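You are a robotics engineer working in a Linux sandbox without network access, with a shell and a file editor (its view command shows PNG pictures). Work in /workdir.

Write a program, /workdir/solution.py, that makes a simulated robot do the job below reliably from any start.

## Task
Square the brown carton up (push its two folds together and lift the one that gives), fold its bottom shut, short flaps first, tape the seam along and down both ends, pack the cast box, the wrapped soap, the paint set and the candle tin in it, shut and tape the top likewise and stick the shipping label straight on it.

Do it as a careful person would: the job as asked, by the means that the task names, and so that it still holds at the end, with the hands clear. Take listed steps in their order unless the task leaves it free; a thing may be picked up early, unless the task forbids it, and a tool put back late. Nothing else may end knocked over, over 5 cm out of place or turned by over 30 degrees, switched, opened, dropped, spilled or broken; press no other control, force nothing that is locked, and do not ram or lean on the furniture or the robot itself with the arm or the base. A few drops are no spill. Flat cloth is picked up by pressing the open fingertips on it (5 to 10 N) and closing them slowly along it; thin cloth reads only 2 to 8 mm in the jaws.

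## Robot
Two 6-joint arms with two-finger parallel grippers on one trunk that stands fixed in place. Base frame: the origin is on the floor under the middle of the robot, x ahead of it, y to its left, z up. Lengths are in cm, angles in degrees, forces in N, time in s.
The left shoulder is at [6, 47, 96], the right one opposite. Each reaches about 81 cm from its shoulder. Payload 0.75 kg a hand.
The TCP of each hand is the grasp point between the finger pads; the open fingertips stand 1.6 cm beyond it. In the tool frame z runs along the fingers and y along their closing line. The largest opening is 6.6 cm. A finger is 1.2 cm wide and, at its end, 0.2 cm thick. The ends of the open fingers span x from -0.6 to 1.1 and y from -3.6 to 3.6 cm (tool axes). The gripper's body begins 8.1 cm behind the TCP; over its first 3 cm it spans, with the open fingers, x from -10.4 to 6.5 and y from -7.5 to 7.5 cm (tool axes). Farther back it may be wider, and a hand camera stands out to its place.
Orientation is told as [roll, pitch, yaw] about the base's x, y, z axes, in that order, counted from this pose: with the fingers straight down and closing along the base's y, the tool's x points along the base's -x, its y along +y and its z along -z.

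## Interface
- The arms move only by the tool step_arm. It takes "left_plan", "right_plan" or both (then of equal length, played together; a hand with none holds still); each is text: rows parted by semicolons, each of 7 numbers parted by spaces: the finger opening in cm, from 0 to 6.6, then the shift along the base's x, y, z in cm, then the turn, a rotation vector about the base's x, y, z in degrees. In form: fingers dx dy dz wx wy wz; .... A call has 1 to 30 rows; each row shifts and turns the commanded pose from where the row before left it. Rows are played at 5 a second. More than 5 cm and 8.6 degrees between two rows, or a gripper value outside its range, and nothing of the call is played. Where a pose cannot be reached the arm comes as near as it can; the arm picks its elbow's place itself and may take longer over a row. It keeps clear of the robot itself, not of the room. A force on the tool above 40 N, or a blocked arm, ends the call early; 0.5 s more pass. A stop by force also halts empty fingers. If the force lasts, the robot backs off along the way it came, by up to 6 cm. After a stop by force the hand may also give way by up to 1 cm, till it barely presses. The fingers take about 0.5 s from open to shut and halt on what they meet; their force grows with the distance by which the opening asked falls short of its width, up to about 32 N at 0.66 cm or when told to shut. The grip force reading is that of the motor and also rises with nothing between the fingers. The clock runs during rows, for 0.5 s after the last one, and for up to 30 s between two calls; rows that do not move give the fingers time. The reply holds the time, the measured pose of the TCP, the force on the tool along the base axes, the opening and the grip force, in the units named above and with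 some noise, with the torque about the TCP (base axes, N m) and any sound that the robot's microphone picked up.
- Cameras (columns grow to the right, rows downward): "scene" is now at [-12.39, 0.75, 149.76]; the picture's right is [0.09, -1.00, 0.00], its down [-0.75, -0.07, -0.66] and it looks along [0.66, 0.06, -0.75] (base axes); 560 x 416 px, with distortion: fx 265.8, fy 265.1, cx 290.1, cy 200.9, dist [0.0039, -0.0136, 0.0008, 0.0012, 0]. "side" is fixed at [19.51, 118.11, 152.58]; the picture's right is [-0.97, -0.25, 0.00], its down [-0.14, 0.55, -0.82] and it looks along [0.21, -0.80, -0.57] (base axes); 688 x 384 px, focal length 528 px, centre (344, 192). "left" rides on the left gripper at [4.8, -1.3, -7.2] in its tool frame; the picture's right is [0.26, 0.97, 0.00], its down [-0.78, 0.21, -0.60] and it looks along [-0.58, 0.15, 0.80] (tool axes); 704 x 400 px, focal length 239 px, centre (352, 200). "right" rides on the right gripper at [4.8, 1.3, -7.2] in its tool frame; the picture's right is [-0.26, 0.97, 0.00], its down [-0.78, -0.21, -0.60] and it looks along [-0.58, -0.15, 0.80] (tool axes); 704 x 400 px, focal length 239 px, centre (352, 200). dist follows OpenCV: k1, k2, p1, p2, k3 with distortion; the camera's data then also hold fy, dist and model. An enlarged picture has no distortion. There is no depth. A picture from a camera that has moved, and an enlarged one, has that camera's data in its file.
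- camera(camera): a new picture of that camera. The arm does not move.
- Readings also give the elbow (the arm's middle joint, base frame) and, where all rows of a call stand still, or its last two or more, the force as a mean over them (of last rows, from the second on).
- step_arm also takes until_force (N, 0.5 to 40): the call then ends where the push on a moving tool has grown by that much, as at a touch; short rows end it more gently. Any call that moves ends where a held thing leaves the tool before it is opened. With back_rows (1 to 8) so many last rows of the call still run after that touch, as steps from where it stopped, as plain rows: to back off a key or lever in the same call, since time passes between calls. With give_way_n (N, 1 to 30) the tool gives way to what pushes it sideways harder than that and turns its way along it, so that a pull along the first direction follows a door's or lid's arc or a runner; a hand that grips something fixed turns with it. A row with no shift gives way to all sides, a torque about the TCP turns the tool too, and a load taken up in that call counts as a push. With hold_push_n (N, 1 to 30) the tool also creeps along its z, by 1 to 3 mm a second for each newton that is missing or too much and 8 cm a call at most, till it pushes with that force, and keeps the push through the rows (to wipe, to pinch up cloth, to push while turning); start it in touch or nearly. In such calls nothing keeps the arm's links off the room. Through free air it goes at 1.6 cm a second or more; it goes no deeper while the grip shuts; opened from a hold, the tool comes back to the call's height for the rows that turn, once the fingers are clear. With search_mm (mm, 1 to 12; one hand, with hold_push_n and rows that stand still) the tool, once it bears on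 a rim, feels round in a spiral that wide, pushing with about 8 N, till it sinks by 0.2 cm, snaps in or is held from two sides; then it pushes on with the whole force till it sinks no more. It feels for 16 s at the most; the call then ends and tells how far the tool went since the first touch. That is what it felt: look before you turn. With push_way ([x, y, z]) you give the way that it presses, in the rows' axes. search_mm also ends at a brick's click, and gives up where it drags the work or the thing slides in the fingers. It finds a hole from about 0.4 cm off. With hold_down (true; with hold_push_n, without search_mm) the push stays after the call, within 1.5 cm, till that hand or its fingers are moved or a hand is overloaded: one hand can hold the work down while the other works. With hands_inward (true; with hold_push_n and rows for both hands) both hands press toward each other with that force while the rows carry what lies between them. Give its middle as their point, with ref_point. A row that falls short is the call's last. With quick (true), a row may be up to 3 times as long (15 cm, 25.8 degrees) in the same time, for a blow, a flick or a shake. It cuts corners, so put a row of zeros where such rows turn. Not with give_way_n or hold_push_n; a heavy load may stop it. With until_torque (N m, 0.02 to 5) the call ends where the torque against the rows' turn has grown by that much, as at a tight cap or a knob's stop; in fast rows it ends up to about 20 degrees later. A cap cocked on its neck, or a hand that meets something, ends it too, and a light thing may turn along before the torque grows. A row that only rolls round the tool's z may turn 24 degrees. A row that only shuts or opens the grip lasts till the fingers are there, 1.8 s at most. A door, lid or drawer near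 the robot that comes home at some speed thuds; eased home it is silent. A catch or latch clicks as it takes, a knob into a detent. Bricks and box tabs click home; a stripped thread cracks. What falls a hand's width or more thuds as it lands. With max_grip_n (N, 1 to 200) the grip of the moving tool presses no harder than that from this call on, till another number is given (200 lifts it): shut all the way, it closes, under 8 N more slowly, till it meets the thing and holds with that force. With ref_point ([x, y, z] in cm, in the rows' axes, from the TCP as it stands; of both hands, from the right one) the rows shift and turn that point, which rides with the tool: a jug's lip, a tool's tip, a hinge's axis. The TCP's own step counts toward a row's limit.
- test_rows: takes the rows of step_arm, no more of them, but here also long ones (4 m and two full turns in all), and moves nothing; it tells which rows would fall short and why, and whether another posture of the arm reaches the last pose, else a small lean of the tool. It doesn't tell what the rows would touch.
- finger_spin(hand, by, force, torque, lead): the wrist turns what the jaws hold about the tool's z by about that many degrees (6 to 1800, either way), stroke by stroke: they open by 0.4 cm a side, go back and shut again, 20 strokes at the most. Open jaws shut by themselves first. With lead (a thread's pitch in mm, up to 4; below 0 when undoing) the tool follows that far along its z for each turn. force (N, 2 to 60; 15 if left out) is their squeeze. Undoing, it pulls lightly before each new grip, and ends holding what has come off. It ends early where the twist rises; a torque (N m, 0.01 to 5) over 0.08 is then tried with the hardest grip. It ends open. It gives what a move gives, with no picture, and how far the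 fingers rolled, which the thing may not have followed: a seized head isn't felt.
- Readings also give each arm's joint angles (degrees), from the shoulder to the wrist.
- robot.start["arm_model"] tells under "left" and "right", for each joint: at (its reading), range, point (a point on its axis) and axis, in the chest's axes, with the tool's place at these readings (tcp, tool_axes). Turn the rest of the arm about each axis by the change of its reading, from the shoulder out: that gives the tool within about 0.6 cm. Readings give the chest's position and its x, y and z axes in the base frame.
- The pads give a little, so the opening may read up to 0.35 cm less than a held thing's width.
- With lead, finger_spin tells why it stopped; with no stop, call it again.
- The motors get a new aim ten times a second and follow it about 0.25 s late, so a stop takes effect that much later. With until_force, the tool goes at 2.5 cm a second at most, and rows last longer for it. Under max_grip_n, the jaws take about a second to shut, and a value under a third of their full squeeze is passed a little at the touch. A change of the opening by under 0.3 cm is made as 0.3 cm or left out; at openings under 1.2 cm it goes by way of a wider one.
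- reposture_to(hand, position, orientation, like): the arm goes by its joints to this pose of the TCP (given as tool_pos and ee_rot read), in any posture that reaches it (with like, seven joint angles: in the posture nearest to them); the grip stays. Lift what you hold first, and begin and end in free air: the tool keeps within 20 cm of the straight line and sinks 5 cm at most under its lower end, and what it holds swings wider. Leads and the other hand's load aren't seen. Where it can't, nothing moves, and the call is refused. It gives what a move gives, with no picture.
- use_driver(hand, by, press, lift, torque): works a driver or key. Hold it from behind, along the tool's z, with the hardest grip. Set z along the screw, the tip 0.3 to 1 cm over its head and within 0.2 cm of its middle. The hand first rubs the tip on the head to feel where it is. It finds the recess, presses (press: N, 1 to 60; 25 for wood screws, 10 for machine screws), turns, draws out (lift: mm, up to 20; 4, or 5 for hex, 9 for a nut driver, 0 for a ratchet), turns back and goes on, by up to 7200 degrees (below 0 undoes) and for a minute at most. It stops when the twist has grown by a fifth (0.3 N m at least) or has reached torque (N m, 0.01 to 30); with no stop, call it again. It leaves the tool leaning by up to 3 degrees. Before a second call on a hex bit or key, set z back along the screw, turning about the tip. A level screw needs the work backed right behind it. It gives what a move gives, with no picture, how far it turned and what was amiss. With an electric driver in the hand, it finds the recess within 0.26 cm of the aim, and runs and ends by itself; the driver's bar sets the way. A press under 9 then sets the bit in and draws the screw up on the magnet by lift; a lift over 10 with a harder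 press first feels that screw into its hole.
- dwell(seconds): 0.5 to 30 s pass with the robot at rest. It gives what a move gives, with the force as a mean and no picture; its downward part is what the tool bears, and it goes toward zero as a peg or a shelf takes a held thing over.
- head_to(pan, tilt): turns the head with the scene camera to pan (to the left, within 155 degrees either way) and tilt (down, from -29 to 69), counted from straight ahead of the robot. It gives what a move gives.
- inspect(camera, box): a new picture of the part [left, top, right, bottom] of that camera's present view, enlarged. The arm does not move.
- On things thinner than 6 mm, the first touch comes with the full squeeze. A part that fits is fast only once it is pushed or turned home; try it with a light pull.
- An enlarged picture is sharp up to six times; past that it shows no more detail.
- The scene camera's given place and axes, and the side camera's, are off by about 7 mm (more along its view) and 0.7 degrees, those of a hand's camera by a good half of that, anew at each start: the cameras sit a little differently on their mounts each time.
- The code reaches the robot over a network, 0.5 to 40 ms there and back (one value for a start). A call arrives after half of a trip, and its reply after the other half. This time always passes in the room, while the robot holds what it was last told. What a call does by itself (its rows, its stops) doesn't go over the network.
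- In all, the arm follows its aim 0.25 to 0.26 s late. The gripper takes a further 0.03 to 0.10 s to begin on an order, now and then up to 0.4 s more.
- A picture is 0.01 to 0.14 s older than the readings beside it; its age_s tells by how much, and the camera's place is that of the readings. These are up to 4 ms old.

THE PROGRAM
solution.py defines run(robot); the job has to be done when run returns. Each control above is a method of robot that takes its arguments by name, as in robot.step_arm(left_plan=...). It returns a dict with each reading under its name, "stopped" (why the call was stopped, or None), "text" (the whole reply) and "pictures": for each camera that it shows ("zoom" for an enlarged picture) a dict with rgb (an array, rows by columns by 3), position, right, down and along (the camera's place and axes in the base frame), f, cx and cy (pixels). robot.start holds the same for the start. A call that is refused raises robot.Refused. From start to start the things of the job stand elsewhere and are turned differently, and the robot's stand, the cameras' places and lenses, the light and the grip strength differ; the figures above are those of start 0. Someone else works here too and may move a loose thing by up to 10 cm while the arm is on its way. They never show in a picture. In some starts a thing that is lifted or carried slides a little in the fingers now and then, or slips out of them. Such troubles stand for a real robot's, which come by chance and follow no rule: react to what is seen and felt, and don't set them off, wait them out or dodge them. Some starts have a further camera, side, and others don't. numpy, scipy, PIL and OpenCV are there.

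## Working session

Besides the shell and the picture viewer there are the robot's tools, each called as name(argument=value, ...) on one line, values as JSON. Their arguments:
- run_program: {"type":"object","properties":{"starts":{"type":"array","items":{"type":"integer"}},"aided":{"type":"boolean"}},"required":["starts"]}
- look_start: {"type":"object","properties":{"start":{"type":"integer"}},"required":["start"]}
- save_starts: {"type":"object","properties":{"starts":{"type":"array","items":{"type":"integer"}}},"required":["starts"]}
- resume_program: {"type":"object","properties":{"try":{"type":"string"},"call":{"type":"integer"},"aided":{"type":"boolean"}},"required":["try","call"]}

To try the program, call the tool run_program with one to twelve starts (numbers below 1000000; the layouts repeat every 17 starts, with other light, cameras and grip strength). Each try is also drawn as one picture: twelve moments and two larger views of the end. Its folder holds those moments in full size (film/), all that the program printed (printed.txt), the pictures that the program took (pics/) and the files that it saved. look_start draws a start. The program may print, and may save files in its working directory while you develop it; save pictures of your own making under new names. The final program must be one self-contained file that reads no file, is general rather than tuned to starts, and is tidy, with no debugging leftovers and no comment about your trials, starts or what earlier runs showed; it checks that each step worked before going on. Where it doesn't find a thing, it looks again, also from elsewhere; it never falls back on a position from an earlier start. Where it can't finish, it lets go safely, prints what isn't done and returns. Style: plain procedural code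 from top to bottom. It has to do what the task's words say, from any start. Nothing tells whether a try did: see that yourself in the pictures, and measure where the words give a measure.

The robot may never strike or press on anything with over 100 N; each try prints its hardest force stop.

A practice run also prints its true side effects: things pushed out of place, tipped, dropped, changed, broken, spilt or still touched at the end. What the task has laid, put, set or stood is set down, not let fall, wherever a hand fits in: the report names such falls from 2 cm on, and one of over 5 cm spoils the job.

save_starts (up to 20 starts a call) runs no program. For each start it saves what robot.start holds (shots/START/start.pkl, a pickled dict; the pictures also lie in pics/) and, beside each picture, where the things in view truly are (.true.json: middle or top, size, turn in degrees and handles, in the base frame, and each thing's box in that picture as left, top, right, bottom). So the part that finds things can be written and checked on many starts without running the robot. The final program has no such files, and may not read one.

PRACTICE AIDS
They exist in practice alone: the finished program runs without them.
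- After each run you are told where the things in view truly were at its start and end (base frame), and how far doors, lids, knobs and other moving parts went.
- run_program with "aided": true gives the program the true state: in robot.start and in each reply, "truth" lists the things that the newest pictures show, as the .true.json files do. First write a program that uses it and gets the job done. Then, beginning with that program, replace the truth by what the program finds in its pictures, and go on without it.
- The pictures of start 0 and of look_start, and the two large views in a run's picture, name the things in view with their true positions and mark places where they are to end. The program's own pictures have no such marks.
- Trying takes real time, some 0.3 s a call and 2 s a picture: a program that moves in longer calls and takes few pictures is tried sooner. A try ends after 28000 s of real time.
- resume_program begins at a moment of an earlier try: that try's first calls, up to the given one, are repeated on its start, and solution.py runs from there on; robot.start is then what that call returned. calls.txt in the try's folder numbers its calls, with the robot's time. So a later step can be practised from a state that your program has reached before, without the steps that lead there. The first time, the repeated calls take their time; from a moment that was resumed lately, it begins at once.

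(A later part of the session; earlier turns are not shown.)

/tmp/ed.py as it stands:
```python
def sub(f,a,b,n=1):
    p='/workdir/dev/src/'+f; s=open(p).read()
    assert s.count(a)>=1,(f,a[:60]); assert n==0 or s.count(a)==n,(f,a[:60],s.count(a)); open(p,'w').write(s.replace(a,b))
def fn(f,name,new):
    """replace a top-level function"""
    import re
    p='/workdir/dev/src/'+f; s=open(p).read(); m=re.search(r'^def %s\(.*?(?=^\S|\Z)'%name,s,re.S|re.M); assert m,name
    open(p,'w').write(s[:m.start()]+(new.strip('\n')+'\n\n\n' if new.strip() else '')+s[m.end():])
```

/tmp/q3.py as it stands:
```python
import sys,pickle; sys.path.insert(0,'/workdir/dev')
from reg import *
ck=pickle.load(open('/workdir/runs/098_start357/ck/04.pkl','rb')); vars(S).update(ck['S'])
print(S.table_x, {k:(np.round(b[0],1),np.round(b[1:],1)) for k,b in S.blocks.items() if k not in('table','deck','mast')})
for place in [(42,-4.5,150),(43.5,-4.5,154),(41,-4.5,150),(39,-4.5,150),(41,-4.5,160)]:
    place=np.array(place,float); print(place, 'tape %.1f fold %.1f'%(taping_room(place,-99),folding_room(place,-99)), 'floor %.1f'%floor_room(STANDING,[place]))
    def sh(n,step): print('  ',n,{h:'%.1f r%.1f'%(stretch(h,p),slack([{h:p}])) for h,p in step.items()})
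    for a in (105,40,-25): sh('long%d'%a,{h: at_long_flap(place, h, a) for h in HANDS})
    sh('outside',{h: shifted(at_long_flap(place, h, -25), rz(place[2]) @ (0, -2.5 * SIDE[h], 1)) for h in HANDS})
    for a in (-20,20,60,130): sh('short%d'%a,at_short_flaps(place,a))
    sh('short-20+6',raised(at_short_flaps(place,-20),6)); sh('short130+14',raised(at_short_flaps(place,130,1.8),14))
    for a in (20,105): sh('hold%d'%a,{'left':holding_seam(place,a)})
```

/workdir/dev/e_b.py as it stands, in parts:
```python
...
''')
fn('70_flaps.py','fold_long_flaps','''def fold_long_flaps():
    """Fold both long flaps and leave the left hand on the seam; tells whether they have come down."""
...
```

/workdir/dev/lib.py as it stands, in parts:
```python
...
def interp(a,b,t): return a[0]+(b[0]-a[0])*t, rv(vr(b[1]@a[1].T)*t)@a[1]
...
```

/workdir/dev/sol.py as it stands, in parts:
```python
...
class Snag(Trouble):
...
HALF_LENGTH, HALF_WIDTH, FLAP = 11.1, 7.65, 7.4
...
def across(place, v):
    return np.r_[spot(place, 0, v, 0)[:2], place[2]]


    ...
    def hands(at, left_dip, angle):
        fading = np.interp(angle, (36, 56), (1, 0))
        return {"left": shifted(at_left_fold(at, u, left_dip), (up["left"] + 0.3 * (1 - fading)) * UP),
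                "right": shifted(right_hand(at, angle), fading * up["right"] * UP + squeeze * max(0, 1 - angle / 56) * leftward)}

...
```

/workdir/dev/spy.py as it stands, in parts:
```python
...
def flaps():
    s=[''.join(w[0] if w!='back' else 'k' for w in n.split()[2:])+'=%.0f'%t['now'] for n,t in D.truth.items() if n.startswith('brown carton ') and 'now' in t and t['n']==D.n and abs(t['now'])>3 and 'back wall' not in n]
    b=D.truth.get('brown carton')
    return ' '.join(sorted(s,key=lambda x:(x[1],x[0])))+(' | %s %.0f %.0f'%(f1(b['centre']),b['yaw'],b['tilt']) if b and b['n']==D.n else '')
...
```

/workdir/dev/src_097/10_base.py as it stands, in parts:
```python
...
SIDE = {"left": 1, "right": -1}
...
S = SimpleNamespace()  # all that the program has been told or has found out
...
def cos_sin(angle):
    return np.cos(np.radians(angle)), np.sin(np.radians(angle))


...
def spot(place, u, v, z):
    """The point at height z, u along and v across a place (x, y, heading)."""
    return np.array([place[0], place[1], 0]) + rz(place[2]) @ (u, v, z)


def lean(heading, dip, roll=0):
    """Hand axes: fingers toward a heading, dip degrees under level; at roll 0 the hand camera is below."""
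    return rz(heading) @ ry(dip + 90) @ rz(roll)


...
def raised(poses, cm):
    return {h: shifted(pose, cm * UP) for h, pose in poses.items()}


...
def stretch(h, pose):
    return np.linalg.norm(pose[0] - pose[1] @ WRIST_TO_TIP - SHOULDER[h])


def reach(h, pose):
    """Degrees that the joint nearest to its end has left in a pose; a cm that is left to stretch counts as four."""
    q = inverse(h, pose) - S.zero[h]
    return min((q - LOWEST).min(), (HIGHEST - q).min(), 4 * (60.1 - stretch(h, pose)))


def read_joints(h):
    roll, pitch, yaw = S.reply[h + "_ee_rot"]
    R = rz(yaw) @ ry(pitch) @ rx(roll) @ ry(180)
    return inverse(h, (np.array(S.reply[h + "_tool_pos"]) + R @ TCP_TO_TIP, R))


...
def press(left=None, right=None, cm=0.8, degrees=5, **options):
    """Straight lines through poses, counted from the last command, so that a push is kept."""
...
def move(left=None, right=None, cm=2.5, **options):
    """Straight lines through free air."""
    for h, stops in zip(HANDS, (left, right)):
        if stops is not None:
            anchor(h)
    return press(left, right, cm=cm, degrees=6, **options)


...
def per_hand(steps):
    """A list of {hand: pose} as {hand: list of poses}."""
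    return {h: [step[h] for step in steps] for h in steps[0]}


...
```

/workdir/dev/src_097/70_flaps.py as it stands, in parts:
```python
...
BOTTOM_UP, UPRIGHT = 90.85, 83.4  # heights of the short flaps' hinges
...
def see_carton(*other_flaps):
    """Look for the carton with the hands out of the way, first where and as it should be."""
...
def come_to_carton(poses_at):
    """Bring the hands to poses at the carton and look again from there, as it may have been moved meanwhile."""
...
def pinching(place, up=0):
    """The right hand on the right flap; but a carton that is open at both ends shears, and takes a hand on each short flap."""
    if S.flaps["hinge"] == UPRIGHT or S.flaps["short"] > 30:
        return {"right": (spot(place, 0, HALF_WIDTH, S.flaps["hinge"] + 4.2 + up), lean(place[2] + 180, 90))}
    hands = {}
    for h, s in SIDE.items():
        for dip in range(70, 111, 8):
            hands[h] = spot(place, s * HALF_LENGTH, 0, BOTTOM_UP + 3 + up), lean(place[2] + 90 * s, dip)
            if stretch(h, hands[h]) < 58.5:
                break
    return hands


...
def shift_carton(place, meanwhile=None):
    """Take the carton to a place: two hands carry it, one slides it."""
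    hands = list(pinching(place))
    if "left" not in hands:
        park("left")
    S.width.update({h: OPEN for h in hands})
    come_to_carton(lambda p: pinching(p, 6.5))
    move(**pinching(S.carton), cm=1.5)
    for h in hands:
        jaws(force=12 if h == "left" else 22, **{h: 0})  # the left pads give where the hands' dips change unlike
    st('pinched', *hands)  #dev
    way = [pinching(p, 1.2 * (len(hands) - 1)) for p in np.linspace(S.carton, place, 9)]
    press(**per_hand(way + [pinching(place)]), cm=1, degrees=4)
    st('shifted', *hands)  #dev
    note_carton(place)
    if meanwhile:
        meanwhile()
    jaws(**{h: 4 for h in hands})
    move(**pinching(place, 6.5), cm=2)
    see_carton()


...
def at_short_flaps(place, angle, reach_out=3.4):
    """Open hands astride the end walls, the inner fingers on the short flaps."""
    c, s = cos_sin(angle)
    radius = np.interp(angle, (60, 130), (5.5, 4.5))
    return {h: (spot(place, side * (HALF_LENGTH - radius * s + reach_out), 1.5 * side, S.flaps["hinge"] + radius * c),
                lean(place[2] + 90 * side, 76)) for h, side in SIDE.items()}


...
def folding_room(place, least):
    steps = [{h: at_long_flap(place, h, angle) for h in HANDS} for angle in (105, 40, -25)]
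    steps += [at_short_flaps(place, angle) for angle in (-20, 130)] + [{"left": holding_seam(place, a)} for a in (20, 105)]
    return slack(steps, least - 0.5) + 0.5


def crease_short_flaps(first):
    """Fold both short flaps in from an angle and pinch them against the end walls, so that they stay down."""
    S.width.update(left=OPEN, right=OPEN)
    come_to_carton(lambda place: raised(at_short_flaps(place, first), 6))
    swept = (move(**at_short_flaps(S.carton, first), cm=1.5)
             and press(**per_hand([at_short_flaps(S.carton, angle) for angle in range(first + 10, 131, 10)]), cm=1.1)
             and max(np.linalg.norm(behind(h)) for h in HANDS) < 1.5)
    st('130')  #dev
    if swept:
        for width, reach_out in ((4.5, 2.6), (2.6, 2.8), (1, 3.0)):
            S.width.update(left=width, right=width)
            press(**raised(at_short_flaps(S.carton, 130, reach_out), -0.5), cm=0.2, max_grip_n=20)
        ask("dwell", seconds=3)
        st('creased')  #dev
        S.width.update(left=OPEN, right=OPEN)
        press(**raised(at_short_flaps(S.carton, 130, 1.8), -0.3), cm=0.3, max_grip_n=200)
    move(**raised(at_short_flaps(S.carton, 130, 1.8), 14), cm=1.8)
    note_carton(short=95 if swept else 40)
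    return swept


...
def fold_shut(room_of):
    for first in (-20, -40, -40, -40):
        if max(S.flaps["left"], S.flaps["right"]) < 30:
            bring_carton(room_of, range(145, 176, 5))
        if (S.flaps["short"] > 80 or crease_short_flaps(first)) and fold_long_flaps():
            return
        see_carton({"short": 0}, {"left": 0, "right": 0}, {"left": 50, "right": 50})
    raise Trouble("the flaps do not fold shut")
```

```bash
cd /workdir/dev; cat > e41.py <<'E'
from ed import *
fn('70_flaps.py','at_short_flaps','''def at_short_flaps(place, angle, reach_out=3.4, up=0):
    """Open hands astride the end walls, the inner fingers on the short flaps; above the long flaps they may lean to reach."""
    c, s = cos_sin(angle)
    radius = np.interp(angle, (60, 130), (5.5, 4.5))
    dips = np.linspace(76, np.interp(radius * c + up, (1.5, 5), (76, 55)), 8)
    return {h: within_reach(h, spot(place, side * (HALF_LENGTH - radius * s + reach_out), 1.5 * side,
                                    S.flaps["hinge"] + radius * c + up), place[2] + 90 * side, dips) for h, side in SIDE.items()}
''')
sub('70_flaps.py','''    hands = {}
    for h, s in SIDE.items():
        for dip in range(70, 111, 8):
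            hands[h] = spot(place, s * HALF_LENGTH, 0, BOTTOM_UP + 3 + up), lean(place[2] + 90 * s, dip)
            if stretch(h, hands[h]) < 58.5:
                break
    return hands
''','''    return {h: within_reach(h, spot(place, s * HALF_LENGTH, 0, BOTTOM_UP + 3 + up), place[2] + 90 * s, range(70, 111, 8))
            for h, s in SIDE.items()}
''')
sub('10_base.py','''def read_joints(h):''','''def within_reach(h, tip, heading, dips):
    """The pose at the first of some dips that does not stretch the arm, or else at the last."""
    for dip in dips:
        if stretch(h, (tip, lean(heading, dip))) < 58.5:
            break
    return tip, lean(heading, dip)


def read_joints(h):''')
sub('70_flaps.py','come_to_carton(lambda place: raised(at_short_flaps(place, first), 6))','come_to_carton(lambda place: at_short_flaps(place, first, up=6))')
sub('70_flaps.py','press(**raised(at_short_flaps(S.carton, 130, reach_out), -0.5), cm=0.2, max_grip_n=20)','press(**at_short_flaps(S.carton, 130, reach_out, -0.5), cm=0.2, max_grip_n=20)')
sub('70_flaps.py','press(**raised(at_short_flaps(S.carton, 130, 1.8), -0.3), cm=0.3, max_grip_n=200)','press(**at_short_flaps(S.carton, 130, 1.8, -0.3), cm=0.3, max_grip_n=200)')
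sub('70_flaps.py','    move(**raised(at_short_flaps(S.carton, 130, 1.8), 14), cm=1.8)','    move(**per_hand([at_short_flaps(S.carton, 130, 1.8, up) for up in (4.5, 9, 14)]), cm=1.8)')
sub('70_flaps.py','for angle in (-20, 130)] +','for angle in (-20, 70, 130)] +')
sub('70_flaps.py','''    come_to_carton(lambda p: pinching(p, 6.5))
    move(**pinching(S.carton), cm=1.5)
''','''    flap_lean = FLAP / 2 * cos_sin(S.flaps["right"])[1]
    come_to_carton(lambda p: pinching(across(p, -flap_lean), 6.5))
    move(**per_hand([pinching(across(S.carton, -flap_lean)), pinching(S.carton)]), cm=1.5)
''')
sub('70_flaps.py','''        if max(S.flaps["left"], S.flaps["right"]) < 30:''','''        if S.flaps["right"] < 45:''')
sub('70_flaps.py','''see_carton({"short": 0}, {"left": 0, "right": 0}, {"left": 50, "right": 50})''','''see_carton({"short": 0}, {"right": 38}, *[{"left": left, "right": right} for left, right in ((0, 0), (38, 0), (50, 50))])''')
E
python3 e41.py; cd ..; grep -n "at_short_flaps\|shift_carton\|bring_carton\|\"right\"\] *=\|right=[0-9-]*[,)]" dev/src/8*.py dev/src/9*.py | grep -v "jaws\|width"; ./build -x dev/x_fold.py; python3 dev/lint.py; cat dev/x_fold.py; sed -i 's/sh(.short-20+6.*$/sh("short-20+6",at_short_flaps(place,-20,up=6)); sh("s130+4.5",at_short_flaps(place,130,1.8,4.5)); sh("s130+14",at_short_flaps(place,130,1.8,14))/; s/for place in \[.*\]:/print(place_for(closing_room,range(145,176,5)))\nfor place in [(42,-4.5,160),(44,-4.5,164)]:/' /tmp/q3.py; python3 /tmp/q3.py
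```

```text
dev/src/80_tape.py:141:                S.load["right"], S.taken_from["right"] = [HELD_GUN], (shifted(on_gun_handle(S.gun_rest), 0.5 * UP), 22, 1)
dev/src/80_tape.py:261:        if S.flaps["left"] == S.flaps["right"] == 90:
dev/src/80_tape.py:271:        if S.flaps["left"] == S.flaps["right"] == 90 and ends.all() and taped:
dev/src/85_pack.py:72:    note_carton(upright_place(end), short=0, left=0, right=0)
dev/src/85_pack.py:81:        note_carton(hinge=BOTTOM_UP, short=95, left=90, right=90)
dev/src/85_pack.py:251:            shift_carton(place_for(spreading_room, PACKING_HEADINGS), spread_left_flap)
dev/src/85_pack.py:252:        bring_carton(first_and_later(picking, stowing, *later), PACKING_HEADINGS)
dev/src/85_pack.py:255:            bring_carton(first_and_later(stowing, *later), PACKING_HEADINGS)
dev/src/85_pack.py:257:        bring_carton(lambda place, least: min(picking(place, least), stowing(place, least)), PACKING_HEADINGS)
dev/src/85_pack.py:273:    shift_carton(place, spread_left_flap)
undefined set() unused set()

STEPS[4:] = [("fold", lambda: fold_shut(closing_room))]
(np.float64(33.0), np.float64(78.5)) {('leaflet', 0): (array([98.5, 10. ,  0. ]), array([20, 25, 80])), ('leaflet', 1): (array([102.3,  10. ,   0. ]), array([20, 25, 86])), ('leaflet', 2): (array([106.1,  10. ,   0. ]), array([20, 25, 92])), ('leaflet', 3): (array([109.9,  10. ,   0. ]), array([ 20,  25, 101])), ('feeder', 0): (array([ 64.9,  42.9, -11.7]), array([ 6. ,  5.9, 81.5])), ('feeder', 1): (array([ 59. ,  44.1, -11.7]), array([ 2.3,  3.8, 81.5])), ('candle tin', 0): (array([38.1, 43.5,  0. ]), array([ 2.7,  2.7, 77.7])), ('wrapped soap', 0): (array([47.2, 32.4, 90. ]), array([ 3.9,  2.6, 76.6])), ('cast box', 0): (array([39.1, 32.6, 71.5]), array([ 4.2,  2.7, 77. ])), ('tape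 gun', 0): (array([ 62.2, -26.8,  49.7]), array([ 5.2,  5.2, 79.8])), ('tape gun', 1): (array([ 55.9, -38.1,  49.7]), array([ 6.5,  1.2, 78.6])), ('tape gun', 2): (array([ 70.4, -23.7,  49.7]), array([ 3.8,  2.8, 79.6])), ('paint set', 0): (array([ 38.8, -26.5, -86.6]), array([ 4.6,  1.7, 77.2])), 'carton': (array([43.7, -0.1, 90.4]), array([11.3,  7.8, 98.6]))}
[ 42.   -7.5 160. ]
[ 42.   -4.5 160. ] tape 1.1 fold 1.7 floor 7.5
   long105 {'left': '55.9 r4.2', 'right': '41.7 r3.3'}
   long40 {'left': '56.3 r3.8', 'right': '41.3 r4.9'}
   long-25 {'left': '54.7 r5.4', 'right': '36.0 r5.4'}
   outside {'left': '54.6 r5.5', 'right': '34.7 r6.1'}
   short-20 {'left': '52.3 r7.8', 'right': '58.5 r1.6'}
   short20 {'left': '54.9 r5.2', 'right': '58.1 r2.0'}
   short60 {'left': '56.1 r4.0', 'right': '58.3 r1.8'}
   short130 {'left': '53.5 r6.6', 'right': '58.9 r1.2'}
   short-20+6 {'left': '55.0 r5.1', 'right': '59.7 r0.4'}
   s130+4.5 {'left': '56.0 r4.1', 'right': '59.0 r1.1'}
   s130+14 {'left': '58.2 r1.9', 'right': '57.8 r2.3'}
   hold20 {'left': '48.6 r10.5'}
   hold105 {'left': '49.6 r9.6'}
[ 44.   -4.5 164. ] tape -1.5 fold -0.6 floor 7.8
   long105 {'left': '56.3 r3.8', 'right': '43.8 r4.9'}
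   long40 {'left': '56.6 r3.5', 'right': '43.5 r6.4'}
   long-25 {'left': '54.6 r5.5', 'right': '38.6 r7.0'}
   outside {'left': '54.4 r5.7', 'right': '37.5 r7.7'}
   short-20 {'left': '53.7 r6.4', 'right': '60.6 r-0.5'}
   short20 {'left': '56.2 r3.9', 'right': '58.1 r2.0'}
   short60 {'left': '57.4 r2.7', 'right': '59.6 r0.5'}
   short130 {'left': '54.8 r5.3', 'right': '61.2 r-1.1'}
   short-20+6 {'left': '56.3 r3.8', 'right': '62.6 r-2.5'}
   s130+4.5 {'left': '57.2 r2.9', 'right': '61.2 r-1.1'}
   s130+14 {'left': '58.5 r1.6', 'right': '58.2 r1.9'}
   hold20 {'left': '50.1 r10.0'}
   hold105 {'left': '51.4 r8.7'}
```

```bash
cd /workdir; sed -i 's/np.interp(radius \* c + up, (1.5, 5), (76, 55)), 8)/np.interp(radius * c + up, (1.5, 5, 11), (76, 55, 42)), 8)/' dev/src/70_flaps.py; ./build -x dev/x_fold.py; python3 dev/lint.py
```

```text
undefined set() unused set()
```

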